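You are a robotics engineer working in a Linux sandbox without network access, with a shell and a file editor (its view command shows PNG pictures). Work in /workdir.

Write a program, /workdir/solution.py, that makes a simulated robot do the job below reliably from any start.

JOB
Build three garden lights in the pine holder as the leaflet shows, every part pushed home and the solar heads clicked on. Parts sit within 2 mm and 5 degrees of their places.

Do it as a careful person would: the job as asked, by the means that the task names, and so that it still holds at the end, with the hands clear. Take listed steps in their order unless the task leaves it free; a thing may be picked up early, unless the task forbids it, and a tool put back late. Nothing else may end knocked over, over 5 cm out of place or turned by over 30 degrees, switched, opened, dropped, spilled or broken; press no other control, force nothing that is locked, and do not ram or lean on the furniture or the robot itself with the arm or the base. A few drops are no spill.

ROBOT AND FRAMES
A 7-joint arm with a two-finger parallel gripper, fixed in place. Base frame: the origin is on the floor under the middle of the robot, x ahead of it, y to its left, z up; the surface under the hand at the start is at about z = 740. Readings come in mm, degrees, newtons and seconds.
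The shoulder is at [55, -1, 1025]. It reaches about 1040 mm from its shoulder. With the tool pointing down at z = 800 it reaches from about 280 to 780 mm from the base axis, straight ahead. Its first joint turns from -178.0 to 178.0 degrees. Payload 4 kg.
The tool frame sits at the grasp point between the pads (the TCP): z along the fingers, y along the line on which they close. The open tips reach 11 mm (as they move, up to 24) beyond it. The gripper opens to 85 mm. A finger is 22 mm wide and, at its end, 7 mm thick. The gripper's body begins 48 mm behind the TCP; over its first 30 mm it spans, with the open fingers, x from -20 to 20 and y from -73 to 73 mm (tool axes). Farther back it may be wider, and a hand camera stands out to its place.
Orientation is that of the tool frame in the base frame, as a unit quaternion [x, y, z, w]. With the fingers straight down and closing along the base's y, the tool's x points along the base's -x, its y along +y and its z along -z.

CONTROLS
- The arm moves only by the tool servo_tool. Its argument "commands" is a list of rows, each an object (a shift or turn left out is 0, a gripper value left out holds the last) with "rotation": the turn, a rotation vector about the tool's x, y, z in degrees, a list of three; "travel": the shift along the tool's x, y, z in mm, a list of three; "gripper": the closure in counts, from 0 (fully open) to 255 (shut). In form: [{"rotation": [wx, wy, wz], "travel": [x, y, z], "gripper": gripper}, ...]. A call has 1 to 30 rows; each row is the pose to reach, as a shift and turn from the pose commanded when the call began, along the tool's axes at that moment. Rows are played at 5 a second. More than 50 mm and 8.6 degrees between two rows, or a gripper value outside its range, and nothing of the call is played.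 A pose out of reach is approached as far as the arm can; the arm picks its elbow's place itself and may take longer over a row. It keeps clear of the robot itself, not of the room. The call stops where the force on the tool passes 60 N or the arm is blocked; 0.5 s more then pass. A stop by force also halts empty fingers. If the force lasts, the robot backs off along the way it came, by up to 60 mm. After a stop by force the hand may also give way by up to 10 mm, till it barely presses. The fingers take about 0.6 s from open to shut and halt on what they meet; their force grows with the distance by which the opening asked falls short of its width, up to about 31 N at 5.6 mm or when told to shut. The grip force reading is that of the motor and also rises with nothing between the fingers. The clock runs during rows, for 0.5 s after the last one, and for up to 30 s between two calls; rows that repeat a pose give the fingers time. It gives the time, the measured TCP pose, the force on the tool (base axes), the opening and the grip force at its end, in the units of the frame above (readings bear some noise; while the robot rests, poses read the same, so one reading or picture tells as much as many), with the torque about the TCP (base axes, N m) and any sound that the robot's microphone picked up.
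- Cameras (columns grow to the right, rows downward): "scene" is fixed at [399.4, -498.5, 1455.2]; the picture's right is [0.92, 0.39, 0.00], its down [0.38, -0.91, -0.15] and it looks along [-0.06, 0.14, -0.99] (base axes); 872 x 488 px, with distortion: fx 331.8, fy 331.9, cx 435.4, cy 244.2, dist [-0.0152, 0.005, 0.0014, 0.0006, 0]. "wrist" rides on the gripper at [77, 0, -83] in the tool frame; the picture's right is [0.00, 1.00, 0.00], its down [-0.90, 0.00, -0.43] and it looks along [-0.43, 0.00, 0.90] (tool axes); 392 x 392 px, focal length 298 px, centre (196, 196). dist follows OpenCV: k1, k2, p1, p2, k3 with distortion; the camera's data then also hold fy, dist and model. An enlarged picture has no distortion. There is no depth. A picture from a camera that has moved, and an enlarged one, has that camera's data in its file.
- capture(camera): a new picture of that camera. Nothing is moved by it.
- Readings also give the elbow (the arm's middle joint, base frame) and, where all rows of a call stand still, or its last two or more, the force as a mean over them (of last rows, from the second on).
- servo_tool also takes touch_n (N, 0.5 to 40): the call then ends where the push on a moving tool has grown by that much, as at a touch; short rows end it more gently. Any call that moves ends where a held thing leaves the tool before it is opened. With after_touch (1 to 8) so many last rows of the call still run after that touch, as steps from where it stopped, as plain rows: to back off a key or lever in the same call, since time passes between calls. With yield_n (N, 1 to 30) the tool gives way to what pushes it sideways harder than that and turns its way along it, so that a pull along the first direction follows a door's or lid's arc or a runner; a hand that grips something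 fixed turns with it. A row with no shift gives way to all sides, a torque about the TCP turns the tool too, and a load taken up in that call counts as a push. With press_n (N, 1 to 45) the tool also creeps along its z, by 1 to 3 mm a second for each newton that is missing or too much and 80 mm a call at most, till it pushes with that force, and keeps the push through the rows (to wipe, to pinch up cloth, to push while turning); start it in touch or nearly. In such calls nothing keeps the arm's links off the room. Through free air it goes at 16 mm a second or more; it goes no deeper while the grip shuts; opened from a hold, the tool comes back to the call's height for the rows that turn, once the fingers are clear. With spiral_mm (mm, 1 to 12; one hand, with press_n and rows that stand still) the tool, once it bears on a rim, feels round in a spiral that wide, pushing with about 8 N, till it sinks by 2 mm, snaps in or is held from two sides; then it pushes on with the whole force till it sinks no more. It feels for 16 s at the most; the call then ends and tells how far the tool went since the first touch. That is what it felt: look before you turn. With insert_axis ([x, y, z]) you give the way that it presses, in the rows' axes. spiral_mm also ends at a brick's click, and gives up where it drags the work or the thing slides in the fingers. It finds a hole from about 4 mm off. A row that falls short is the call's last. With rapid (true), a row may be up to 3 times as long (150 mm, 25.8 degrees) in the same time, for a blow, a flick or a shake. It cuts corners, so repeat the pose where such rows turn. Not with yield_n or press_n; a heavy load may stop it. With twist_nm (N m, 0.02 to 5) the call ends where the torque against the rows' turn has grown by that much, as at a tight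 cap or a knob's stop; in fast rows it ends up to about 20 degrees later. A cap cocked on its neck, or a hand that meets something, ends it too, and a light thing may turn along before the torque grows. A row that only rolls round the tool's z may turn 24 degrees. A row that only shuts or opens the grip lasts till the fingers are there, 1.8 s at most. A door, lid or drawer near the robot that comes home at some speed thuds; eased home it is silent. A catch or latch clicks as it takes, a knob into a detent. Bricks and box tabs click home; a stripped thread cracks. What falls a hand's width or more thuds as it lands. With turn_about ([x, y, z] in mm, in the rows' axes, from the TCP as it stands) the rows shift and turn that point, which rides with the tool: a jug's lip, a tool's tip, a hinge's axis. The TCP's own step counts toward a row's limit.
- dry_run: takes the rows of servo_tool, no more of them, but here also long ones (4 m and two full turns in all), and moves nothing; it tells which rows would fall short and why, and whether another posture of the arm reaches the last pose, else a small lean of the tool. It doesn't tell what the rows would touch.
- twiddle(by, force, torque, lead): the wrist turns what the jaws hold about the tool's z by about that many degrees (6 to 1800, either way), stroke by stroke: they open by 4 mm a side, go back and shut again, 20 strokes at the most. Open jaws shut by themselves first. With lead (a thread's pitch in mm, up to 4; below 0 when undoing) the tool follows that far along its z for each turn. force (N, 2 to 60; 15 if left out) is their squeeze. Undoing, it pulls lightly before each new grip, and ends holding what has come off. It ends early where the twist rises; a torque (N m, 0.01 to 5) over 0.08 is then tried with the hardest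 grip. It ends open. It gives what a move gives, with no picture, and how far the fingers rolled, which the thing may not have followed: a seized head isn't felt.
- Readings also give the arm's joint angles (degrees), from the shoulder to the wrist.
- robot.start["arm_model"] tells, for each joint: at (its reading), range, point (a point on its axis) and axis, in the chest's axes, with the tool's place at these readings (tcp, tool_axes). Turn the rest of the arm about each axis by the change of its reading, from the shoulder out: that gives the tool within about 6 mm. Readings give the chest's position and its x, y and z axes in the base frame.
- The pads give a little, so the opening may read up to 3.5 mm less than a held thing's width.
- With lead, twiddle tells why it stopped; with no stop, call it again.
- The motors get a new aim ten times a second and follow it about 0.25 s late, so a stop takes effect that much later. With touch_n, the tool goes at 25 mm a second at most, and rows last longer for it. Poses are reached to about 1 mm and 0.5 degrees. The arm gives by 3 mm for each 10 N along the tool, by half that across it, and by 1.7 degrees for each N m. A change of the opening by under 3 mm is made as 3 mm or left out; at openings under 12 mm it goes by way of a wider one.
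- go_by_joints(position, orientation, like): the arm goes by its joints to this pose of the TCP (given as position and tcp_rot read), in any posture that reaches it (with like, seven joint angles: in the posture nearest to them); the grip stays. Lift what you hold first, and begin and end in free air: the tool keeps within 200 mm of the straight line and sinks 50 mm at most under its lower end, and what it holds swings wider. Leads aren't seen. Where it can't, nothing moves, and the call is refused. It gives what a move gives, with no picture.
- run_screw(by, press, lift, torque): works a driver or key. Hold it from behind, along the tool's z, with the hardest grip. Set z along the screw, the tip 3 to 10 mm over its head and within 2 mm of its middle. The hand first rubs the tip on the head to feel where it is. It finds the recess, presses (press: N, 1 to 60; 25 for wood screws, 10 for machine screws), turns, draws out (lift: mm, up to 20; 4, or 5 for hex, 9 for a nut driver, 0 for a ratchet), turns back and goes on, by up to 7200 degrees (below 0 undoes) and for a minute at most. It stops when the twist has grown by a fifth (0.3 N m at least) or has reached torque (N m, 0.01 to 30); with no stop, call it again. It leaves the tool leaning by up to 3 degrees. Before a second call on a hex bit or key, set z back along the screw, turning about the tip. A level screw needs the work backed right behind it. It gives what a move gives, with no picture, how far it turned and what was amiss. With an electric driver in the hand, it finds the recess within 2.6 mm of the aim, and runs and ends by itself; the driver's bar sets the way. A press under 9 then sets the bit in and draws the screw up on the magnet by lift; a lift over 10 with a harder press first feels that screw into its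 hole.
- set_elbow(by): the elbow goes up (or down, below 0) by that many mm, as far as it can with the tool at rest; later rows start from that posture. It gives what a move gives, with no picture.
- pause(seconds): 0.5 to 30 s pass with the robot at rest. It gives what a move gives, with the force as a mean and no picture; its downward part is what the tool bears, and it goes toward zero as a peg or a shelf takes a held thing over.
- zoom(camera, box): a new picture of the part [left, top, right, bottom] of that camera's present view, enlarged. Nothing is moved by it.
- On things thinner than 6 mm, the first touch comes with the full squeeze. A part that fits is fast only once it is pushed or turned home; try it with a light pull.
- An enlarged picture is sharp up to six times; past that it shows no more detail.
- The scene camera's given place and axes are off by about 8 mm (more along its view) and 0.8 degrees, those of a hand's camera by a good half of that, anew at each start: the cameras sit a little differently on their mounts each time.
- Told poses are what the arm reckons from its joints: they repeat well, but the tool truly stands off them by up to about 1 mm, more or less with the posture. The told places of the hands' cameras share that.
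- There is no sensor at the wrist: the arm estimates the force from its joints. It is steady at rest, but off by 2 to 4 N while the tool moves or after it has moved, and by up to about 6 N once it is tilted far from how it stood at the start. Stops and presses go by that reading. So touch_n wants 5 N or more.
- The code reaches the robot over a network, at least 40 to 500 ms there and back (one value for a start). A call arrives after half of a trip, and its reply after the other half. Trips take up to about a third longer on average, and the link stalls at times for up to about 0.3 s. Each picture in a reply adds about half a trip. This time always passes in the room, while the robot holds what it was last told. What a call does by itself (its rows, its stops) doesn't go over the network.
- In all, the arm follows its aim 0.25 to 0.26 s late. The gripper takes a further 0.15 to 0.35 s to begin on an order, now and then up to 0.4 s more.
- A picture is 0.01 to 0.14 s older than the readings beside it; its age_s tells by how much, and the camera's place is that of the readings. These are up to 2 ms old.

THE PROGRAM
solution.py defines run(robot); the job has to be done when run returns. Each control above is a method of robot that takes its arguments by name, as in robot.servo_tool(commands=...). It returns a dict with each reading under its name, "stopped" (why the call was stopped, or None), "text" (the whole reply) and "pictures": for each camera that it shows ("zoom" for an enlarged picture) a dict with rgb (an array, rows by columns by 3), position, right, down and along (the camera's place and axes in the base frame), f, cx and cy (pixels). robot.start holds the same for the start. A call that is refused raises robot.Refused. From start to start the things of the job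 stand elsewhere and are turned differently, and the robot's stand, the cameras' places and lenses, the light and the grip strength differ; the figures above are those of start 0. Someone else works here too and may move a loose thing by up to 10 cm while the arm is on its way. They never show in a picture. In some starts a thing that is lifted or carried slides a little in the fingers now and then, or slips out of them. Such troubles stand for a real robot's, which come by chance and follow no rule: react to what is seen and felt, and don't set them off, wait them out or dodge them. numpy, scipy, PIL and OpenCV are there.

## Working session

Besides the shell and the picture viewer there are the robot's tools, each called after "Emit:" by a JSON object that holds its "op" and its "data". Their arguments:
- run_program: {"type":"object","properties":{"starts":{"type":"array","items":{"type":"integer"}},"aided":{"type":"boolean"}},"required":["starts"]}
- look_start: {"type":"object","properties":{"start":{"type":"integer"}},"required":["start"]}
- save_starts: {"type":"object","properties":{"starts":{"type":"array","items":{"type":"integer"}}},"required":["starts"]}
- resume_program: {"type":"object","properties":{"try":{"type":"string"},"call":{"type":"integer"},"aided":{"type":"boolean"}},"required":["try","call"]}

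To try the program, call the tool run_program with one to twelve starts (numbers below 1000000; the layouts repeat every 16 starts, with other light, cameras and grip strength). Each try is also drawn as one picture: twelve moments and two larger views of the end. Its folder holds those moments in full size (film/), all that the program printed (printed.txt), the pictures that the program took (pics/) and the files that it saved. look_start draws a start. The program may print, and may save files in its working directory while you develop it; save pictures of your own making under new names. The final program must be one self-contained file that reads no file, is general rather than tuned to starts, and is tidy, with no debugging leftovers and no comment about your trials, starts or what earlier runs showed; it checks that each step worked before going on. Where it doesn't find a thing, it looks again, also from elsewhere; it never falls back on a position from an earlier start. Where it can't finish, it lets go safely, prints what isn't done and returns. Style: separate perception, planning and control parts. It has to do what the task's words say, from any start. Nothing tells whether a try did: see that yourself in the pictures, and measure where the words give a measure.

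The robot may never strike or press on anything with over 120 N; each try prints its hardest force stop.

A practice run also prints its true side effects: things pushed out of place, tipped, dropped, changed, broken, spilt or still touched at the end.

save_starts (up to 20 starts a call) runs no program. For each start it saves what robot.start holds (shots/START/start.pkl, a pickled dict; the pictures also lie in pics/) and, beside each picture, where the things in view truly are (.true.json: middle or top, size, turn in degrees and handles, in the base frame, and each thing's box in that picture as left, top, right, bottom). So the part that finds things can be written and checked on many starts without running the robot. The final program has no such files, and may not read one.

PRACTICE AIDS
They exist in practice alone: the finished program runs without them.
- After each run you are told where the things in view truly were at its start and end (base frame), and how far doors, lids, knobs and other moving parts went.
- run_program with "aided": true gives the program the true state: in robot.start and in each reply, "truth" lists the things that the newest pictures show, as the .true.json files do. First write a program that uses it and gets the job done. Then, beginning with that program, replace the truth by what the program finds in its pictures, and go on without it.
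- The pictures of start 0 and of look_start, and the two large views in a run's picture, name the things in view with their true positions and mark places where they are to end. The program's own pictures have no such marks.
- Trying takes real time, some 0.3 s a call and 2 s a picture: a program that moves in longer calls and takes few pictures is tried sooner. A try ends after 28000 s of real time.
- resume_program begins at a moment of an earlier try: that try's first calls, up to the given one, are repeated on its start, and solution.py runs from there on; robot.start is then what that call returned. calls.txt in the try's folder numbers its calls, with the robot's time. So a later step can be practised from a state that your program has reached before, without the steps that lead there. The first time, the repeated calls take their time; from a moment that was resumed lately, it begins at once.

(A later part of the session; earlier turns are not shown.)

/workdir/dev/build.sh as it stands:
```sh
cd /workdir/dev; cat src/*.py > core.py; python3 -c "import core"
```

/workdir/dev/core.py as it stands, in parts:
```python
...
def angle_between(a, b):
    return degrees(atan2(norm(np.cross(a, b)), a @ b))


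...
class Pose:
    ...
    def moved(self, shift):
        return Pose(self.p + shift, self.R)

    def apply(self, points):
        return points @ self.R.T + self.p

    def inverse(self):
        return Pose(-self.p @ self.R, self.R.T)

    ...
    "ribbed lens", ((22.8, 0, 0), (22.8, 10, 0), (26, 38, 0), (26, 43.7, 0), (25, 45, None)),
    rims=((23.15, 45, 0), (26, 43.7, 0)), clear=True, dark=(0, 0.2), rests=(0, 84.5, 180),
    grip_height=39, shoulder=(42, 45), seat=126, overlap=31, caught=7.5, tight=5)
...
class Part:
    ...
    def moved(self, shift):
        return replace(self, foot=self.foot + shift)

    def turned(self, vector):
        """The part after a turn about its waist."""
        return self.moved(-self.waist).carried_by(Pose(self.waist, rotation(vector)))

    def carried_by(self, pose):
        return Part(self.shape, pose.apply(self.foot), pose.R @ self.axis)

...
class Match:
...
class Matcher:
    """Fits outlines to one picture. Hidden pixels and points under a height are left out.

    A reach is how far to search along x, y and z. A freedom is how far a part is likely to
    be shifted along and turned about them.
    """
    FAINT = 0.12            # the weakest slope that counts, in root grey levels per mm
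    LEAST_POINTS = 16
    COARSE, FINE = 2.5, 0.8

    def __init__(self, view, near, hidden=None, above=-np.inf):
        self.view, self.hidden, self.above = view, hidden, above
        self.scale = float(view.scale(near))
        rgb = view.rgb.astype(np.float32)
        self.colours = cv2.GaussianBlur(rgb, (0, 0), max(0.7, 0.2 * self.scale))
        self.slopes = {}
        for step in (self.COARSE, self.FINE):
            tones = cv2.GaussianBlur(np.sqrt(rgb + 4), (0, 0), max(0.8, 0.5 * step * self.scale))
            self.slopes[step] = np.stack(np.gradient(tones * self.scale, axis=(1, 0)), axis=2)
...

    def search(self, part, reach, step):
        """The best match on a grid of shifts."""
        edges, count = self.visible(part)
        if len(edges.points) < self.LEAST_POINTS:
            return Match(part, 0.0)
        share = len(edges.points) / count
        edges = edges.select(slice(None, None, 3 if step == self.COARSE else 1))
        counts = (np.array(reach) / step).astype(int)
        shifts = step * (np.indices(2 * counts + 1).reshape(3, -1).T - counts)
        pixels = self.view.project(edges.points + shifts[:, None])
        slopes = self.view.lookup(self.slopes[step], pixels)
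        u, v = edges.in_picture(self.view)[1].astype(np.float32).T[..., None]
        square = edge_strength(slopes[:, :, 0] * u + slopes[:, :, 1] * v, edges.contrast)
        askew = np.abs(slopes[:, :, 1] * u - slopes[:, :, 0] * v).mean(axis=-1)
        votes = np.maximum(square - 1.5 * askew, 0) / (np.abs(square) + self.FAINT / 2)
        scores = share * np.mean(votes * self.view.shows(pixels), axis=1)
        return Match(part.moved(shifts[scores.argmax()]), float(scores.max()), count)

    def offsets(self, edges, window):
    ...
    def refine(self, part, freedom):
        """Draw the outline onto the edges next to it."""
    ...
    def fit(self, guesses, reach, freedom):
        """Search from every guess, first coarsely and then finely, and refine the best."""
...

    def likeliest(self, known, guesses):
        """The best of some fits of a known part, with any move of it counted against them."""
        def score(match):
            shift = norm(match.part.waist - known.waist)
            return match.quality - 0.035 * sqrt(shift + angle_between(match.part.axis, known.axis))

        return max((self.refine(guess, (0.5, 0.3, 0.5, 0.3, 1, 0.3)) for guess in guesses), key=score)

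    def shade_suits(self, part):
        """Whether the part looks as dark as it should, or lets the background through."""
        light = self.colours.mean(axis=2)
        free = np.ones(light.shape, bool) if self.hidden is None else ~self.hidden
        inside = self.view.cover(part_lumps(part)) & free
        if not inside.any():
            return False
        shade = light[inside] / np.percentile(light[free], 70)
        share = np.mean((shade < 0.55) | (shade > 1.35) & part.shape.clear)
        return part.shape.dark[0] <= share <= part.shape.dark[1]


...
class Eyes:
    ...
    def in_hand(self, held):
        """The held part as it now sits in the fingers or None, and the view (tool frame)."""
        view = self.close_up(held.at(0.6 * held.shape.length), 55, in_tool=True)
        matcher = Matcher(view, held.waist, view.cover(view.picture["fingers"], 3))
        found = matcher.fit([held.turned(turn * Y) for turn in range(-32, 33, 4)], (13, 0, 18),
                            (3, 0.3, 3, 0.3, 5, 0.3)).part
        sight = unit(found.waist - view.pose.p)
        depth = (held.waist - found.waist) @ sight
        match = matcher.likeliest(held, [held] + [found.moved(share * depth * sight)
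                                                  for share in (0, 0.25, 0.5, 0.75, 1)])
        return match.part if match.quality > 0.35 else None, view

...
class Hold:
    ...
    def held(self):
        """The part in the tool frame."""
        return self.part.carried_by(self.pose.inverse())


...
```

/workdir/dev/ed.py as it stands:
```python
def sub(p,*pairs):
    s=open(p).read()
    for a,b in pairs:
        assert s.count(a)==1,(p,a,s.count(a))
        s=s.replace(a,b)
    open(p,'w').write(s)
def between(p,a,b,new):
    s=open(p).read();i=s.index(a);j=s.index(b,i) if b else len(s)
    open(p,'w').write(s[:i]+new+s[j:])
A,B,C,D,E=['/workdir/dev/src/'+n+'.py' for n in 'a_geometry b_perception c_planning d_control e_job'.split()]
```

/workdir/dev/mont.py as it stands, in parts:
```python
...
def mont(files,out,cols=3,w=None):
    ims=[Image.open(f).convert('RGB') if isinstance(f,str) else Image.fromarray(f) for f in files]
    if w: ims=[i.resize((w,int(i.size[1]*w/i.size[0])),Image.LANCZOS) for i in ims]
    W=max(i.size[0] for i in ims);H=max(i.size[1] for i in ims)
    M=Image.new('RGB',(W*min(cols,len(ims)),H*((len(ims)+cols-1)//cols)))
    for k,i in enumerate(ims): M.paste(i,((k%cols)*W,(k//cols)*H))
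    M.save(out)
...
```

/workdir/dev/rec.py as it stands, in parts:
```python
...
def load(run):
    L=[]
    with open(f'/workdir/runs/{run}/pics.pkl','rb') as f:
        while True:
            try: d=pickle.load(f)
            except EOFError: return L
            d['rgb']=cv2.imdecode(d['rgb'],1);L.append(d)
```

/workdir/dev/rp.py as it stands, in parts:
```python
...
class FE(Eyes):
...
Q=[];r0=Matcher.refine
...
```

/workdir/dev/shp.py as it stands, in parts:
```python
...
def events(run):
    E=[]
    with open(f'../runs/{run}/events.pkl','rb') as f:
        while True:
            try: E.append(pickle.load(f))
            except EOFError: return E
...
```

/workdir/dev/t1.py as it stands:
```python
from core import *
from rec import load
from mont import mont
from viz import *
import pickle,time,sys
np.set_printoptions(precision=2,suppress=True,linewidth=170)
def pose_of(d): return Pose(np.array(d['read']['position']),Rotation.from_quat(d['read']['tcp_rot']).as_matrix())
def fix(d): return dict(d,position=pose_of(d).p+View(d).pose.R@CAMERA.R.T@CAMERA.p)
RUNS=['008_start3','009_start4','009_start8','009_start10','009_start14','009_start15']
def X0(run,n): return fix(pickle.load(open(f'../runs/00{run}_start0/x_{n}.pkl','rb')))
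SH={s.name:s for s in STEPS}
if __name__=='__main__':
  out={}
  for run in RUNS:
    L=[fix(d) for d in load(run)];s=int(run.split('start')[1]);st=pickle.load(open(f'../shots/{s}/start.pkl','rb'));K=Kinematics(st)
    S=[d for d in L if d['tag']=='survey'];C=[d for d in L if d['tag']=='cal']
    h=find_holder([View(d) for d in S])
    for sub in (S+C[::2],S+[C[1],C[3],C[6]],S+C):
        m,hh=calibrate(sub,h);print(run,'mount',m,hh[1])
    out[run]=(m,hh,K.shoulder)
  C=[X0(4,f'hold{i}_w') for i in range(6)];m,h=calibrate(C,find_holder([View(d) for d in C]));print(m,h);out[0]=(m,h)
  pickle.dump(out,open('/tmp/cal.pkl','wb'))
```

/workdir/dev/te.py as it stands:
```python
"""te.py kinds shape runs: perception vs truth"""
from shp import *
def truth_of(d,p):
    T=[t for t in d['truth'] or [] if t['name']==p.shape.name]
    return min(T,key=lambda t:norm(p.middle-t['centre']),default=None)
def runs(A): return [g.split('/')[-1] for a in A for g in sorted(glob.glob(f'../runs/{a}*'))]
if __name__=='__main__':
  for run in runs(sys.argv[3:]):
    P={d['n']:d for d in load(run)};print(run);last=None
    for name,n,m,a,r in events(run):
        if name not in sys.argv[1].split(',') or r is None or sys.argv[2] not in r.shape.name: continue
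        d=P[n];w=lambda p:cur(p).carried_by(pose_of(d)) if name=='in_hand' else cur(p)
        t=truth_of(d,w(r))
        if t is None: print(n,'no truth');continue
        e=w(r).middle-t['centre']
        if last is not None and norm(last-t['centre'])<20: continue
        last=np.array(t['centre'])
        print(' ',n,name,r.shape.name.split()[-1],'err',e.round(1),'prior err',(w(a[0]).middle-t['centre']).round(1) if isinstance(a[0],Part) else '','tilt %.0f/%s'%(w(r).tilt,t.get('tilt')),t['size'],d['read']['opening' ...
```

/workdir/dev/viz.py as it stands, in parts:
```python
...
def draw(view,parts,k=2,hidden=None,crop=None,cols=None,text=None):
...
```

```bash
cd /workdir/dev; cat shp.py | head -40; cat viz.py; cat ev.py | head -30; grep -n 'in_hand' ../runs/018_start59/log.txt | head -3 | cut -c1-220; python - <<'E'
from te import *
P={d['n']:d for d in load('018_start59')}
print([t for t in P[86]['truth'] if 'spike' in t['name']])
print([t for t in P[548]['truth'] if 'lens' in t['name']])
E
```

```text
"""edge residuals by edge class"""
from t1 import *
import collections,glob
def events(run):
    E=[]
    with open(f'../runs/{run}/events.pkl','rb') as f:
        while True:
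            try: E.append(pickle.load(f))
            except EOFError: return E
def cur(p): return Part(SH[p.shape.name],p.foot,p.axis)
def mkview(d,m,tool=False):
    T=ORIGIN if tool else Pose(pose_of(d).p,View(d).pose.R@CAMERA.R.T)
    return View(dict(d,position=T.apply(CAMERA.p),fingers=finger_lumps(T,d['read']['opening']),**dict(zip(CAMERA_AXES,(T.R@CAMERA.R).T))),m)
def collect(runs,kinds):
    D=collections.defaultdict(list)
    for run in runs:
        P={d['n']:d for d in load(run)}
        for name,n,m,a,r in events(run):
            if name not in kinds or r is None: continue
            p=cur(r);v=mkview(P[n],m)
            if p.shape is not SPIKE and name!='on_light':
                if p.tilt>3: continue
                z=752 if p.shape is STEM else 740
                top=v.on_level(v.project(p.top),z+p.shape.length);p=Part(p.shape,np.r_[top[:2],z],UP)
            M=Matcher(v,p.middle,v.cover(v.picture['fingers'],3));p=M.fit([p],(2,2,0),(5,5,.02,.02,.02,3)).part
            e,_=M.visible(p);o,s=M.offsets(e,1.0);h=(e.points-p.foot)@p.axis;rad=e.points-p.foot-np.outer(h,p.axis);rr=norm(rad,axis=1)
            px,ac=e.in_picture(v);sl=v.lookup(M.slopes[M.FINE],px);u,w=ac.T[...,None]
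            sq=edge_strength(sl[:,0]*u+sl[:,1]*w,e.contrast);sk=np.abs(sl[:,1]*u-sl[:,0]*w).mean(-1);vote=np.maximum(sq-1.5*sk,0)/(abs(sq)+.06)
            pts=[q[:2] for q in p.shape.profile+p.shape.rims];hs=[q[1] for q in p.shape.profile]
            for i in range(len(h)):
                k=[q for q in pts if abs(q[0]-rr[i])+abs(q[1]-h[i])<.01]
                key=('c',round(k[0][1],1),round(k[0][0],1)) if k else ('s',round(hs[np.searchsorted(hs,h[i])-1],1),0)
                D[(p.shape.name,)+key].append((o[i],s[i],e.normals[i]@rad[i]/rr[i],e.normals[i]@p.axis,vote[i],sq[i]))
    for k in sorted(D):
        A=np.array(D[k]);w=A[:,1].copy()
        if len(A)<12: continue
        for _ in range(5):
            J=A[:,2:4];x=np.linalg.solve((J.T*w)@J+np.diag([.01,.3 if k[1]=='c' else 1e3]),(J.T*w)@A[:,0]);r=A[:,0]-J@x;w=A[:,1]/(1+(r/.2)**2)
        print(k[0].split()[-1],*k[1:],'n',len(A),'dr,dh',x,'mad %.2f vote %.2f slope %.2f'%(np.median(abs(r)),A[:,4].mean(),np.median(A[:,5])))
if __name__=='__main__': collect([g.split('/')[-1] for a in sys.argv[2:] for g in glob.glob(f'../runs/{a}*')],sys.argv[1].split(','))
from core import *
def draw(view,parts,k=2,hidden=None,crop=None,cols=None,text=None):
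    im=cv2.resize(np.clip(view.rgb,0,255).astype(np.uint8),None,fx=k,fy=k,interpolation=cv2.INTER_CUBIC)
    if hidden is not None:
        c,_=cv2.findContours(cv2.resize(hidden.astype(np.uint8),None,fx=k,fy=k,interpolation=0),cv2.RETR_LIST,cv2.CHAIN_APPROX_NONE);cv2.drawContours(im,c,-1,(255,255,0),1)
    for i,p in enumerate(parts):
        e=p if isinstance(p,Outline) else outline(p,view.pose.p)
        for u,v in (view.project(e.points)+.5)*k-.5:
            if abs(u)<1e4 and abs(v)<1e4: cv2.circle(im,(int(round(u*16)),int(round(v*16))),14,cols[i] if cols else (255,0,0),-1,cv2.LINE_AA,4)
    if crop is not None:
        u,v=(view.project(crop[0])+.5)*k;h=crop[1]*view.scale(crop[0])*k
        im=cv2.getRectSubPix(im,(int(2*h),int(2*h)),(float(u),float(v)))
    if text: cv2.putText(im,text,(4,16),0,.55,(255,255,0),1,cv2.LINE_AA)
    return im
def drawbox(im,view,b,col=(255,0,0),k=1):
    c=(view.project(b.corners())+.5)*k-.5
    for i in range(8):
        for j in range(i):
            if bin(i^j).count('1')==1: cv2.line(im,tuple(np.rint(c[i]).astype(int)),tuple(np.rint(c[j]).astype(int)),col,1)
"""ev.py run kinds [shape] [first] [count]: montage of perception events"""
from shp import *
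def show(run,sel,cols=5,w=380):
    P={d['n']:d for d in load(run)};ims=[]
    for name,n,m,a,r in sel:
        v=mkview(P[n],m,name=='in_hand');g=[cur(x) for x in a if isinstance(x,Part)]
        ims.append(draw(v,[cur(r)] if r else g,2,cols=[(255,0,0) if r else (0,255,0)]));cv2.putText(ims[-1],f'{name} #{n}',(5,30),0,1,(255,255,0),2)
    mont(ims,'/tmp/m.png',cols,w)
if __name__=='__main__':
    A=sys.argv+['','0','10'][len(sys.argv)-3:];run=glob.glob(f'../runs/{A[1]}*')[0].split('/')[-1]
    def nm(e):
        p=[x for x in (e[4],*e[3]) if isinstance(x,Part)];return p[0].shape.name if p else 'none'
    E=events(run)
    S=[e for e in E if str(e[1]) in A[2].split(',')] or [e for e in E if e[0] in A[2].split(',') and A[3] in nm(e)][int(A[4]):][:int(A[5])]
    show(run,S)
72:  = in_hand <spike m[-12.8  -0.   31.7] t126.1 y-0> -> <spike m[-13.6   0.1  31.9] t125.0 y-0>  spike125:0.81 0.3s
82:  = in_hand <spike m[-13.6   0.1  31.9] t125.0 y-0> -> <spike m[-13.7   0.1  42.1] t136.5 y-0>  spike136:0.68 0.2s
88:  = in_hand <spike m[-13.7   0.1  42.1] t136.5 y-0> -> <spike m[-13.8  -0.   41.2] t135.0 y-0>  spike135:0.68 0.2s
[{'name': 'ground spike', 'centre': [556.0, 40.0, 884.0], 'size': [23.0, 23.0, 95.0], 'yaw': 113.0, 'tilt': 4, 'foot_top_z': [836.0, 932.0]}, {'name': 'ground spike', 'centre': [464.0, 490.0, 773.0], 'size': [23.0, 23.0, 95.0], 'yaw': -88.0, 'tilt': 90, 'foot_top_z': [761.0, 784.0]}, {'name': 'ground spike', 'centre': [466.0, 420.0, 773.0], 'size': [23.0, 23.0, 95.0], 'yaw': -88.0, 'tilt': 90, 'foot_top_z': [761.0, 784.0]}]
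[{'name': 'ribbed lens', 'centre': [556.0, 260.0, 1021.0], 'size': [52.0, 52.0, 45.0], 'yaw': -165.0, 'tilt': 0, 'foot_top_z': [998.0, 1043.0]}, {'name': 'ribbed lens', 'centre': [500.0, -205.0, 762.0], 'size': [52.0, 52.0, 45.0], 'yaw': 95.0, 'tilt': 0, 'foot_top_z': [740.0, 785.0]}, {'name': 'ribbed lens', 'centre': [482.0, -297.0, 762.0], 'size': [52.0, 52.0, 45.0], 'yaw': 121.0, 'tilt': 0, 'foot_top_z': [740.0, 785.0]}]
```

```bash
cd /workdir/dev; cat > ih.py <<'E'
"""collect in_hand cases with truth into one pickle; priors taken from the last good estimate"""
from rp import *
def truth_axis(t,w):
    return w.axis
C=[]
for run in runs(sys.argv[1:]):
    if run in('017_start34','017_start46'): continue
    P={d['n']:d for d in load(run)};last=None
    for name,n,m,a,r in events(run):
        if name!='in_hand': continue
        d=P[n];h=cur(a[0]);w=h.carried_by(pose_of(d));t=truth_of(d,w)
        if t is None or d['read']['opening']>h.shape.width+5: continue
        c=pose_of(d).inverse().apply(np.array(t['centre']))
        C.append(dict(run=run,n=n,d={k:v for k,v in d.items() if k!='truth'},m=m,name=h.shape.name,foot=h.foot,axis=h.axis,centre=c,tilt=t.get('tilt')))
pickle.dump(C,open('/tmp/ih.pkl','wb'))
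print(len(C))
for c in C:
    h=Part(SH[c['name']],c['foot'],c['axis']);e=c['centre']-h.middle
    if norm(e)>2.5: print(c['run'],c['n'],c['name'],e.round(1))
E
python ih.py 014 017 018; rm -f /tmp/m.png; python - <<'E'
import sys;sys.argv=['x']
from rp import *
C=pickle.load(open('/tmp/ih.pkl','rb'));ims=[]
for c in C:
    if (c['run'],c['n']) in [('018_start59',86),('018_start59',548),('018_start57',502),('018_start54',723)] or (c['run']=='018_start59' and 70<c['n']<86):
        h=Part(SH[c['name']],c['foot'],c['axis']);r,v=FE(c['d'],c['m']).in_hand(h)
        ims.append(draw(v,[r,h.moved(c['centre']-h.middle)],2,cols=[(255,0,0),(0,255,0)]))
mont(ims,'/tmp/m.png',3,600)
E
```

```text
591
014_start1 87 ground spike [-7.3 -0.1 -0.6]
014_start3 141 ground spike [-8.5  0.1 -9.8]
014_start3 145 ground spike [ -8.5  -0.1 -10. ]
014_start3 151 ground spike [ -8.5   0.1 -10.6]
014_start3 220 steel stem [ 0.6 -0.8  5.1]
014_start3 321 steel stem [-1.4 -0.9  2.2]
014_start3 327 steel stem [-1.1 -0.2  3. ]
014_start3 333 steel stem [-1.2 -0.4  3.1]
014_start3 339 steel stem [-1.6  0.2  3. ]
014_start3 345 steel stem [-1.6 -0.3  2.4]
014_start3 351 steel stem [-1.9 -0.3  2.4]
014_start3 357 steel stem [-1.7 -0.3  2.8]
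014_start3 360 steel stem [-1.8 -0.1  2.5]
014_start3 372 steel stem [-2.2 -0.4  2.1]
014_start3 376 steel stem [-1.5 -0.9  2.6]
014_start3 382 steel stem [-1.6 -0.5  2.4]
014_start3 388 steel stem [-1.8 -0.   2.5]
014_start3 394 steel stem [-1.8 -0.5  3. ]
014_start3 400 steel stem [-1.6 -0.9  2.5]
014_start3 406 steel stem [-1.8 -0.3  2.8]
014_start3 412 steel stem [-2.2 -0.3  2.2]
014_start3 415 steel stem [-1.4 -0.3  2.8]
014_start3 425 steel stem [-1.6 -1.   3.2]
014_start3 431 steel stem [-1.8 -0.7  3.1]
014_start3 437 steel stem [-1.7 -0.7  2.4]
014_start3 443 steel stem [-1.3 -0.5  2.6]
014_start3 449 steel stem [-1.9  0.2  3. ]
014_start3 455 steel stem [-2.1 -0.4  2.6]
014_start3 461 steel stem [-1.9  0.1  3.2]
014_start3 467 steel stem [-2.2 -0.7  2.9]
014_start3 470 steel stem [-2.  -0.6  2.5]
014_start3 480 steel stem [-1.2 -0.6  3.3]
014_start3 484 steel stem [-1.7  0.1  2.8]
014_start3 490 steel stem [-1.9  0.1  2.9]
014_start3 496 steel stem [-1.5 -0.4  3. ]
014_start3 502 steel stem [-2.  -0.3  2.5]
014_start3 510 steel stem [-2.1 -0.4  2.8]
014_start3 516 steel stem [-1.6 -0.8  2.9]
014_start3 522 steel stem [-1.7 -0.   3. ]
014_start3 525 steel stem [-1.4 -0.7  3.1]
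014_start3 535 steel stem [-1.9 -1.2  3. ]
014_start3 539 steel stem [-1.9 -0.7  2.8]
014_start3 543 steel stem [-1.8 -0.3  2.6]
014_start3 549 steel stem [-1.7 -0.1  2.5]
014_start3 555 steel stem [-1.3 -0.5  2.5]
014_start3 561 steel stem [-1.8 -0.5  3.1]
014_start3 567 steel stem [-1.8 -0.4  2.6]
014_start3 575 steel stem [-2.2 -0.6  3.2]
014_start3 578 steel stem [-2.  -0.2  2.7]
014_start3 588 steel stem [-2.5 -0.7  2.7]
014_start3 592 steel stem [-1.5  0.3  2.5]
014_start3 598 steel stem [-2.  -0.5  2.6]
014_start3 604 steel stem [-1.3 -0.4  3. ]
014_start3 610 steel stem [-1.2 -0.3  2.9]
014_start3 616 steel stem [-1.3 -0.2  2.9]
014_start3 622 steel stem [-1.8  0.3  2.7]
017_start37 186 steel stem [ 1.  -0.9  2.5]
018_start54 723 solar head [ 0.9 -0.6  2.6]
018_start57 457 ribbed lens [ 0.2 -0.2 -6.4]
018_start57 502 ribbed lens [ 0.2  0.3 -3.2]
018_start57 516 ribbed lens [ 3.5 -0.8 -2. ]
018_start58 521 ribbed lens [ 0.5  0.6 -2.4]
018_start59 92 ground spike [  1.2   1.  -11.4]
018_start59 100 ground spike [  0.7   0.9 -10.1]
018_start59 106 ground spike [  0.4   0.8 -10.3]
018_start59 112 ground spike [  0.6   0.6 -10.7]
018_start59 118 ground spike [  0.4   1.4 -11. ]
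018_start59 124 ground spike [ -0.4   1.6 -10.6]
018_start59 132 ground spike [ -0.7   0.5 -11.6]
018_start59 144 ground spike [ -1.7   0.2 -11.9]
018_start59 548 ribbed lens [ 0.3  0.7 -5.7]
018_start59 563 ribbed lens [ 4.1  0.2 -2.3]
018_start59 567 ribbed lens [ 3.8  0.7 -2.5]
018_start59 582 ribbed lens [ 3.6  1.  -2.3]
018_start59 588 ribbed lens [ 3.9  0.4 -2.9]
018_start59 594 ribbed lens [ 3.9  0.3 -2.6]
018_start59 600 ribbed lens [ 3.7  1.  -3. ]
018_start59 606 ribbed lens [ 3.4  0.5 -2.3]
018_start59 622 ribbed lens [ 3.8  0.5 -2.3]
```

View /tmp/m.png

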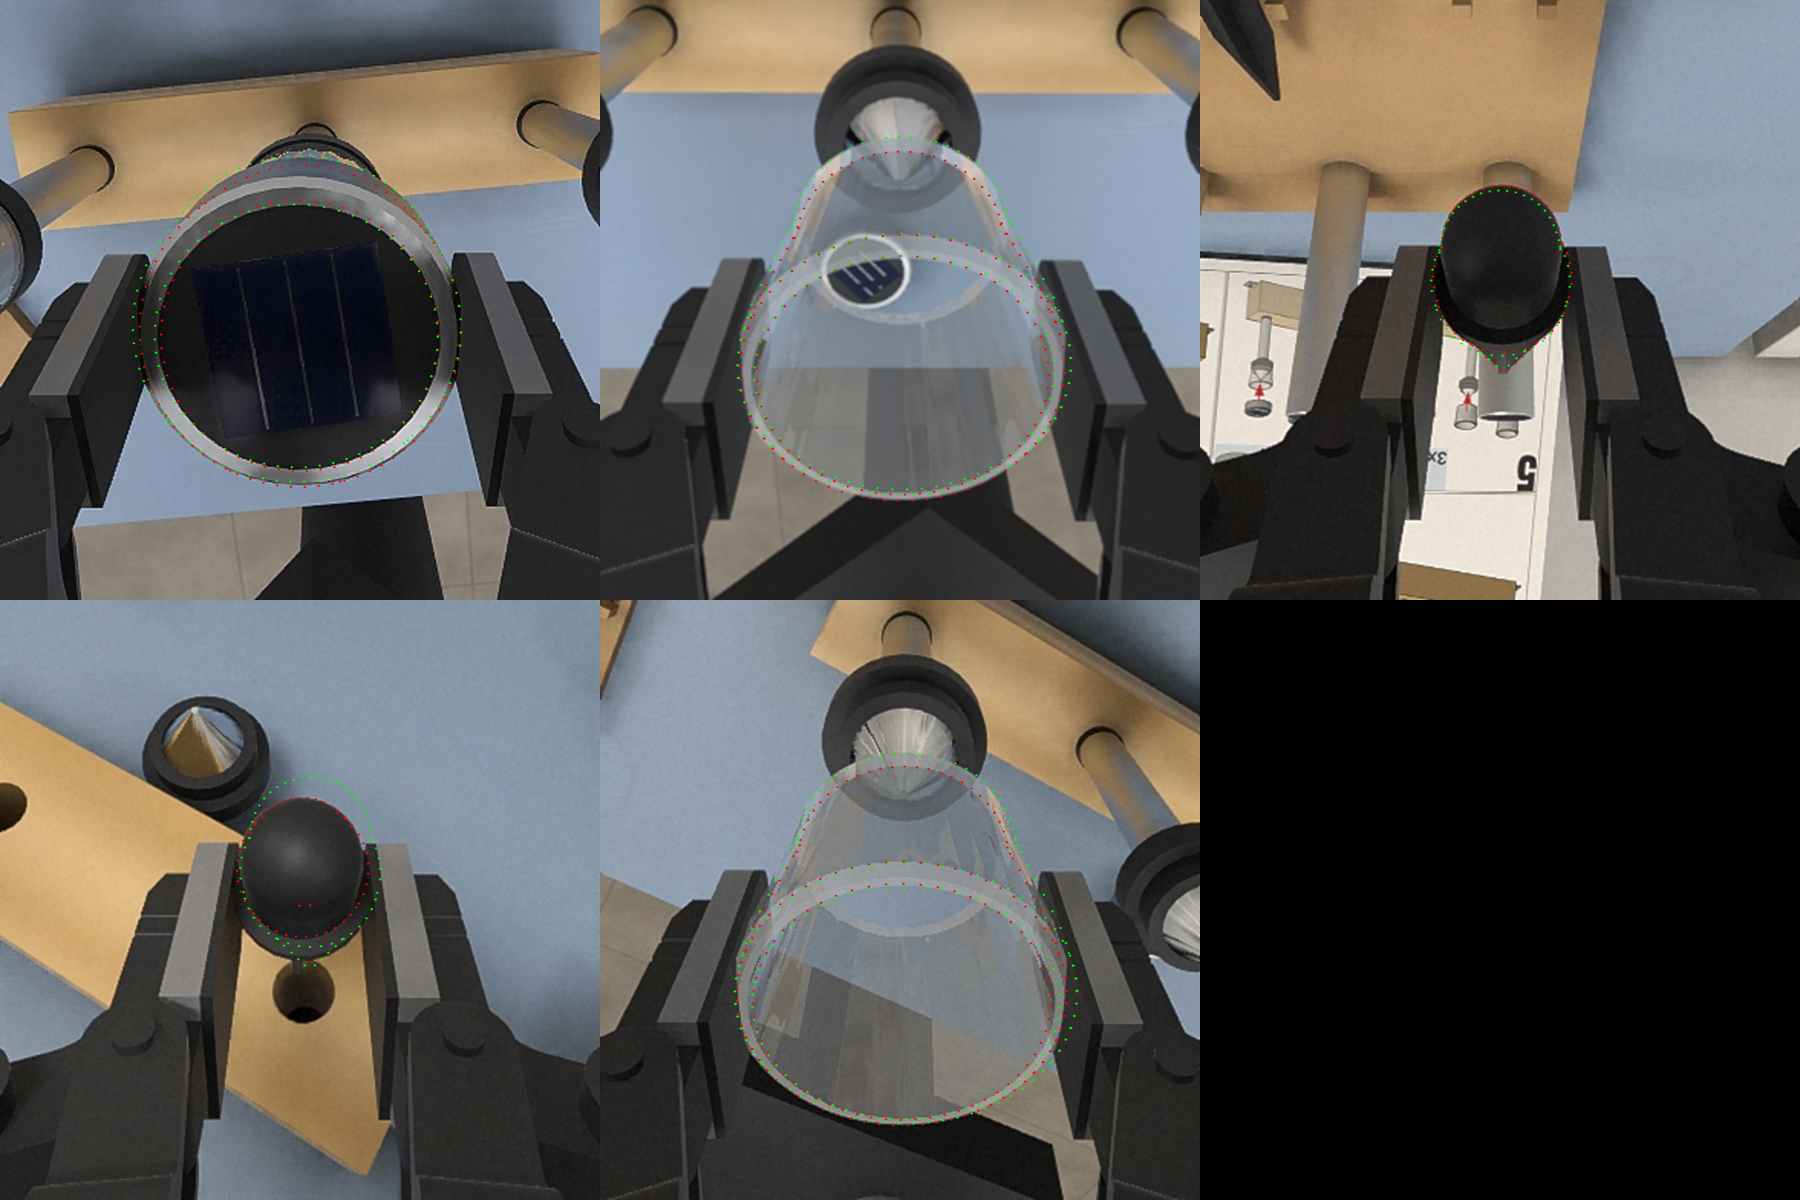

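```bash
cd /workdir/dev; cat > ih2.py <<'E'
"""in_hand with perturbed priors: ih2.py shape count [seed]"""
from rp import *
C=pickle.load(open('/tmp/ih.pkl','rb'));g=np.random.default_rng(int((sys.argv+['0'])[3]))
HARD=[('018_start59',86),('018_start59',548),('018_start57',502),('018_start57',457),('018_start54',723),('014_start3',220),('017_start37',186),('018_start58',521)]
for c in C:
    if (c['run'],c['n']) in HARD and sys.argv[1] in c['name']:
        h=Part(SH[c['name']],c['foot'],c['axis']);t=time.process_time();r,v=FE(c['d'],c['m']).in_hand(h)
        print(c['run'],c['n'],c['name'],(r.middle-c['centre']).round(1),'tilt %.1f/%s'%(r.carried_by(pose_of(c['d'])).tilt,c['tilt']),'%.1fs'%(time.process_time()-t))
for name in SH:
    if sys.argv[1] not in name: continue
    G=[c for c in C if c['name']==name and norm(c['centre']-Part(SH[name],c['foot'],c['axis']).middle)<1.3 and abs(Part(SH[name],c['foot'],c['axis']).carried_by(pose_of(c['d'])).tilt-c['tilt'])<1.2 and not c['run'].startswith('014')]
    if not G: continue
    for mode in (0,1):
        E=[]
        for i in g.integers(0,len(G),int(sys.argv[2])//(3-2*mode)):
            c=G[i];h=Part(SH[name],c['foot'],c['axis']);a=g.uniform(0,2*np.pi);s=g.uniform(2,7)*mode;tu=g.uniform(-8,8)*mode
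            p=h.turned(tu*Y).moved(s*np.array([cos(a),0,sin(a)]));r,v=FE(c['d'],c['m']).in_hand(p)
            if r is None: E.append((9,9,9));print('  none',c['run'],c['n']);continue
            e=r.foot-h.foot;ax=e@h.axis;E.append((norm(e-ax*h.axis),abs(ax),angle_between(r.axis,h.axis)))
            if E[-1][0]>(3 if 'spike' in name else 1.8): print('  ',c['run'],c['n'],'lean %.0f'%(180-h.tilt),'pert',(p.waist-h.waist).round(1),'%.0f'%tu,'err',np.round(E[-1],1))
        E=np.array(E);print(name,'perturbed' if mode else 'plain',len(E),'foot side',np.percentile(E[:,0],[50,90,100]),'along',np.percentile(E[:,1],[50,90,100]),'ang',np.percentile(E[:,2],[50,90,100]))
E
sed -i '2i import time' ih2.py; python ih2.py '' 40 | grep -v '^   '
```

```text
014_start3 220 steel stem [-0.7  0.5  0.5] tilt 0.4/0 0.3s
017_start37 186 steel stem [-1.6  0.6  0.7] tilt 0.8/0 0.3s
018_start54 723 solar head [-2.1  0.5  1.7] tilt 6.7/1 0.3s
018_start57 457 ribbed lens [-0.3  0.3 -0.1] tilt 0.4/0 0.3s
018_start57 502 ribbed lens [-3.3 -0.2  1.9] tilt 3.1/0 0.3s
018_start58 521 ribbed lens [-0.4 -0.6 -0.2] tilt 0.3/0 0.3s
018_start59 86 ground spike [-1.1 -1.3 10.5] tilt 11.5/4 0.2s
018_start59 548 ribbed lens [-3.6 -0.7  2.8] tilt 2.8/0 0.3s
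ground spike plain 13 foot side [0.91 1.46 1.52] along [0.19 0.3  0.35] ang [0.54 0.9  1.09]
ground spike perturbed 40 foot side [ 1.09  5.84 23.43] along [0.41 5.13 6.74] ang [ 1.12  5.26 20.25]
steel stem plain 13 foot side [0.27 0.56 1.38] along [0.18 0.24 0.78] ang [0.18 0.38 0.75]
  none 018_start58 202
steel stem perturbed 40 foot side [ 0.54  9.1  13.8 ] along [1.27 4.22 9.27] ang [ 0.53  7.35 15.16]
reflector base plain 13 foot side [0.32 0.65 0.97] along [0.23 0.44 0.55] ang [0.43 0.65 0.77]
reflector base perturbed 40 foot side [ 0.51  7.07 11.86] along [ 0.52  5.23 20.56] ang [ 0.45 15.09 25.52]
ribbed lens plain 13 foot side [0.1  0.71 0.75] along [0.06 0.22 0.25] ang [0.09 0.27 0.52]
ribbed lens perturbed 40 foot side [0.31 4.16 4.56] along [0.17 2.59 2.93] ang [0.2  3.08 3.76]
solar head plain 13 foot side [0.11 0.25 0.3 ] along [0.14 0.3  0.54] ang [0.09 0.3  0.3 ]
solar head perturbed 40 foot side [0.29 0.63 3.2 ] along [0.3  0.92 3.19] ang [0.24 0.47 5.97]
```

```bash
cd /workdir/dev; python - <<'E'
from ed import *
sub(A,("rims=((23.15, 45, 0), (26, 43.7, 0)), clear=True, dark=(0, 0.2), rests=(0, 84.5, 180),",
"rims=((19.95, 0, 0), (22.85, 0, 0), (23.15, 45, 0), (26, 43.7, 0)),\n    clear=True, dark=(0, 0.2), rests=(0, 84.5, 180),"))
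sub(B,('''    def search(self, part, reach, step):
        """The best match on a grid of shifts."""''','''    def search(self, part, reach, step, drag=0.0):
        """The best match on a grid of shifts, each millimetre of which counts drag against it."""'''),
('''        return Match(part.moved(shifts[scores.argmax()]), float(scores.max()), count)
''','''        best = np.argmax(scores - drag * norm(shifts, axis=1))
        return Match(part.moved(shifts[best]), float(scores[best]), count)
'''))
between(B,'    def likeliest(','    def shade_suits','''    def follow_slide(self, held):
        """The best fit of a held part (tool frame), with its slide counted against each fit."""
        def slide(match):
            return (norm(match.part.waist - held.waist)
                    + 0.7 * angle_between(match.part.axis, held.axis))

        guesses = sorted((self.search(held.turned(turn * Y), (10, 0, 10), self.FINE, self.DRAG)
                          for turn in np.arange(-30, 31, 1.5)),
                         key=lambda match: self.DRAG * slide(match) - match.quality)
        matches = [self.refine(part, (0.5, 0.3, 0.5, 0.3, 1, 0.3))
                   for part in [held] + [match.part for match in guesses[:6]]]
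        return max(matches, key=lambda match: match.quality - 0.03 * sqrt(slide(match)))

''')
sub(B,("    COARSE, FINE = 2.5, 0.8\n","    COARSE, FINE = 2.5, 0.8\n    DRAG = 0.006\n"))
between(B,'        found = matcher.fit([held.turned','        return match.part if match.quality > 0.35','        match = matcher.follow_slide(held)\n')
E
./build.sh; python ih2.py '' 40
```

```text
014_start3 220 steel stem [-0.7  0.5  0.5] tilt 0.4/0 0.3s
017_start37 186 steel stem [-1.6  0.6  0.7] tilt 0.8/0 0.2s
018_start54 723 solar head [-2.1  0.5  1.7] tilt 6.7/1 0.3s
018_start57 457 ribbed lens [-0.3  0.3 -0.1] tilt 0.4/0 0.3s
018_start57 502 ribbed lens [-3.3 -0.2  1.9] tilt 3.1/0 0.3s
018_start58 521 ribbed lens [-0.4 -0.6 -0.2] tilt 0.3/0 0.3s
018_start59 86 ground spike [-1.1 -1.3 10.5] tilt 11.5/4 0.2s
018_start59 548 ribbed lens [-3.6 -0.7  2.8] tilt 2.8/0 0.3s
ground spike plain 13 foot side [0.91 1.46 1.52] along [0.19 0.3  0.35] ang [0.54 0.9  1.09]
   018_start54 124 lean 48 pert [ 4.1  0.  -1.4] 4 err [5.7 0.1 2.1]
   017_start36 90 lean 49 pert [ 0.2  0.  -4.6] 7 err [4.3 0.  1.6]
   018_start49 157 lean 69 pert [-3.   0.  -1.3] -4 err [23.4  2.2 20.2]
   018_start59 166 lean 51 pert [-5.2  0.   3.2] 2 err [9.5 6.7 8.1]
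   017_start47 148 lean 81 pert [ 2.5  0.  -0.9] 6 err [7.5 1.  5.1]
   018_start54 124 lean 48 pert [ 3.6  0.  -0.1] -5 err [3.5 0.  1.1]
   018_start59 174 lean 51 pert [ 6.4  0.  -1.7] 4 err [8.2 5.9 6.9]
   018_start59 174 lean 51 pert [-2.7  0.  -4.9] -5 err [3.6 2.4 2.9]
ground spike perturbed 40 foot side [ 1.09  5.84 23.43] along [0.41 5.13 6.74] ang [ 1.12  5.26 20.25]
steel stem plain 13 foot side [0.27 0.56 1.38] along [0.18 0.24 0.78] ang [0.18 0.38 0.75]
  none 018_start58 202
   018_start60 276 lean 7 pert [5.4 0.  1.4] 1 err [10.   5.7 11.1]
   017_start3 245 lean 7 pert [-0.6  0.   2.9] 6 err [8.6 2.5 6. ]
   018_start48 203 lean 0 pert [ 4.4  0.  -4. ] 1 err [7.8 4.2 2.3]
   018_start48 292 lean 0 pert [-3.5  0.  -1.8] 8 err [13.8  4.4 13.2]
   018_start49 282 lean 7 pert [0.4 0.  6.1] 1 err [11.5  9.3 15.2]
   018_start58 290 lean 7 pert [-3.2  0.   0.5] -7 err [13.6  0.3  7.2]
steel stem perturbed 40 foot side [ 0.54  9.1  13.8 ] along [1.27 4.22 9.27] ang [ 0.53  7.35 15.16]
reflector base plain 13 foot side [0.32 0.65 0.97] along [0.23 0.44 0.55] ang [0.43 0.65 0.77]
   018_start54 387 lean 1 pert [3.1 0.  4.6] 6 err [ 8.5 15.9 21.8]
   017_start36 332 lean 0 pert [3.3 0.  5.5] 6 err [ 6.9 20.6 21.7]
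   018_start49 327 lean 0 pert [2.9 0.  0.9] 2 err [ 9.4 17.  25.5]
   018_start60 408 lean 0 pert [ 1.2  0.  -4.9] -5 err [2.2 4.2 5.5]
   018_start48 419 lean 14 pert [-3.5  0.  -3.5] -3 err [5.1 0.5 5.5]
   018_start49 369 lean 7 pert [-1.6  0.   4.5] 2 err [2.1 1.2 1.9]
   018_start58 336 lean 1 pert [2.8 0.  6.3] 6 err [10.2 14.2 22.7]
   018_start56 445 lean 66 pert [ 5.9  0.  -0. ] 5 err [11.9  1.4 14.4]
   018_start49 327 lean 0 pert [-2.9  0.   2. ] -4 err [3.3 1.5 2.8]
reflector base perturbed 40 foot side [ 0.51  7.07 11.86] along [ 0.52  5.23 20.56] ang [ 0.45 15.09 25.52]
ribbed lens plain 13 foot side [0.1  0.71 0.75] along [0.06 0.22 0.25] ang [0.09 0.27 0.52]
   017_start36 505 lean 0 pert [-3.2  0.   3.1] -0 err [4.3 2.9 3.1]
   017_start47 494 lean 1 pert [2.6 0.  2.8] -2 err [4.2 2.6 3.1]
   017_start47 499 lean 1 pert [0.7 0.  4.2] 6 err [4.6 2.8 3.3]
   017_start45 562 lean 7 pert [-3.6  0.   2.7] -5 err [4.2 2.6 3.8]
   017_start3 560 lean 0 pert [2.7 0.  5.2] 6 err [3.7 2.  2.7]
   018_start54 518 lean 0 pert [-6.3  0.  -2.8] -1 err [4.5 2.7 3.1]
ribbed lens perturbed 40 foot side [0.31 4.16 4.56] along [0.17 2.59 2.93] ang [0.2  3.08 3.76]
solar head plain 13 foot side [0.11 0.25 0.3 ] along [0.14 0.3  0.54] ang [0.09 0.3  0.3 ]
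   017_start47 639 lean 14 pert [-5.   0.   0.6] -7 err [3.2 3.2 6. ]
solar head perturbed 40 foot side [0.29 0.63 3.2 ] along [0.3  0.92 3.19] ang [0.24 0.47 5.97]bash: ./build.sh: Permission denied
```

```bash
cd /workdir/dev; chmod +x *.sh; ./build.sh; python ih2.py '' 40
```

```text
014_start3 220 steel stem [-0.   0.6 -0.4] tilt 0.2/0 0.7s
017_start37 186 steel stem [-2.3  0.6  1.9] tilt 1.2/0 0.7s
018_start54 723 solar head [-0.6  0.5  0.3] tilt 1.2/1 1.0s
018_start57 457 ribbed lens [-0.4  0.2  0.1] tilt 0.4/0 1.9s
018_start57 502 ribbed lens [ 0.1 -0.3 -0.8] tilt 0.0/0 1.9s
018_start58 521 ribbed lens [-0.6 -0.6  0.1] tilt 0.3/0 1.9s
018_start59 86 ground spike [-3.1 -1.2  3.7] tilt 3.9/4 0.5s
018_start59 548 ribbed lens [-0.  -0.6  0.1] tilt 0.1/0 1.8s
   018_start59 174 lean 51 pert [0. 0. 0.] 0 err [3.8 0.1 2.5]
ground spike plain 13 foot side [0.91 1.29 3.84] along [0.13 0.53 1.74] ang [0.46 1.18 2.55]
   018_start54 124 lean 48 pert [ 4.1  0.  -1.4] 4 err [5.7 0.1 2.1]
   017_start47 119 lean 72 pert [ 2.3  0.  -1.1] 4 err [4.5 0.3 3.2]
   017_start47 148 lean 81 pert [ 4.5  0.  -5.2] 7 err [6.3 0.5 4.6]
   018_start57 158 lean 70 pert [4.1 0.  5.5] 6 err [32.3  5.6 21.8]
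   018_start59 78 lean 54 pert [5.5 0.  1.4] 2 err [5.1 0.4 3.4]
   017_start47 148 lean 81 pert [ 2.5  0.  -0.9] 6 err [5.2 1.2 4.5]
   018_start49 163 lean 70 pert [ 4.4  0.  -4.1] 3 err [22.8 11.6 19.7]
   018_start59 174 lean 51 pert [ 6.4  0.  -1.7] 4 err [7.9 4.8 6.5]
   018_start59 174 lean 51 pert [-2.7  0.  -4.9] -5 err [4.3 0.7 2.8]
ground spike perturbed 40 foot side [ 0.91  5.72 32.28] along [ 0.4   4.86 11.63] ang [ 0.86  4.83 21.78]
steel stem plain 13 foot side [0.25 0.54 1.35] along [0.13 1.62 2.77] ang [0.19 0.63 0.87]
steel stem perturbed 40 foot side [0.39 0.94 1.49] along [1.03 2.39 4.36] ang [0.44 0.84 1.27]
reflector base plain 13 foot side [0.54 0.78 0.82] along [0.17 0.59 0.75] ang [0.53 0.83 1.02]
   017_start36 332 lean 0 pert [3.3 0.  5.5] 6 err [2.7 1.4 2.4]
   018_start57 321 lean 0 pert [-0.2  0.   2.1] -0 err [2.8 1.1 2.5]
   017_start37 362 lean 0 pert [-2.9  0.  -0. ] -3 err [2.7 1.2 1.8]
   018_start56 445 lean 66 pert [ 5.9  0.  -0. ] 5 err [8.1 3.8 7. ]
   018_start49 327 lean 0 pert [-2.9  0.   2. ] -4 err [3.2 1.6 2.3]
reflector base perturbed 40 foot side [0.78 2.7  8.14] along [0.49 1.4  3.81] ang [0.93 2.38 7.02]
ribbed lens plain 13 foot side [0.11 0.79 0.85] along [0.1  0.28 0.32] ang [0.07 0.28 0.46]
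ribbed lens perturbed 40 foot side [0.16 0.65 0.86] along [0.11 0.31 0.38] ang [0.14 0.37 0.53]
solar head plain 13 foot side [0.17 0.29 0.3 ] along [0.14 0.3  0.71] ang [0.08 0.23 0.36]
solar head perturbed 40 foot side [0.35 0.8  0.93] along [0.37 0.8  1.65] ang [0.45 1.06 1.35]
```

```bash
cd /workdir/dev; rm -f /tmp/m.png; cat > ih3.py <<'E'
import sys;sys.argv=['x']
from rp import *
C={(c['run'],c['n']):c for c in pickle.load(open('/tmp/ih.pkl','rb'))};ims=[]
for k,s,tu in [(('018_start54',124),(4.1,0,-1.4),4),(('017_start47',148),(4.5,0,-5.2),7),(('018_start57',158),(4.1,0,5.5),6),(('018_start49',163),(4.4,0,-4.1),3),(('018_start59',174),(6.4,0,-1.7),4),(('018_start59',86),(0,0,0),0),(('018_start56',445),(5.9,0,0),5),(('018_start57',321),(-.2,0,2.1),0)]:
    c=C[k];h=Part(SH[c['name']],c['foot'],c['axis']);p=h.turned(tu*Y).moved(np.array(s));Q.clear();r,v=FE(c['d'],c['m']).in_hand(p)
    q=[x for x in Q if x.part is r][0];Q.clear();r0_,v=FE(c['d'],c['m']).in_hand(h);q0=[x for x in Q if x.part is r0_][0]
    ims.append(draw(v,[r,h],3,cols=[(255,0,0),(0,255,0)],crop=(h.waist,38),text=f'q{q.quality:.2f} n{q.points:.0f} true q{q0.quality:.2f} n{q0.points:.0f}'))
mont(ims,'/tmp/m.png',4,480)
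E
python ih3.py
```

```text
(no output)
```

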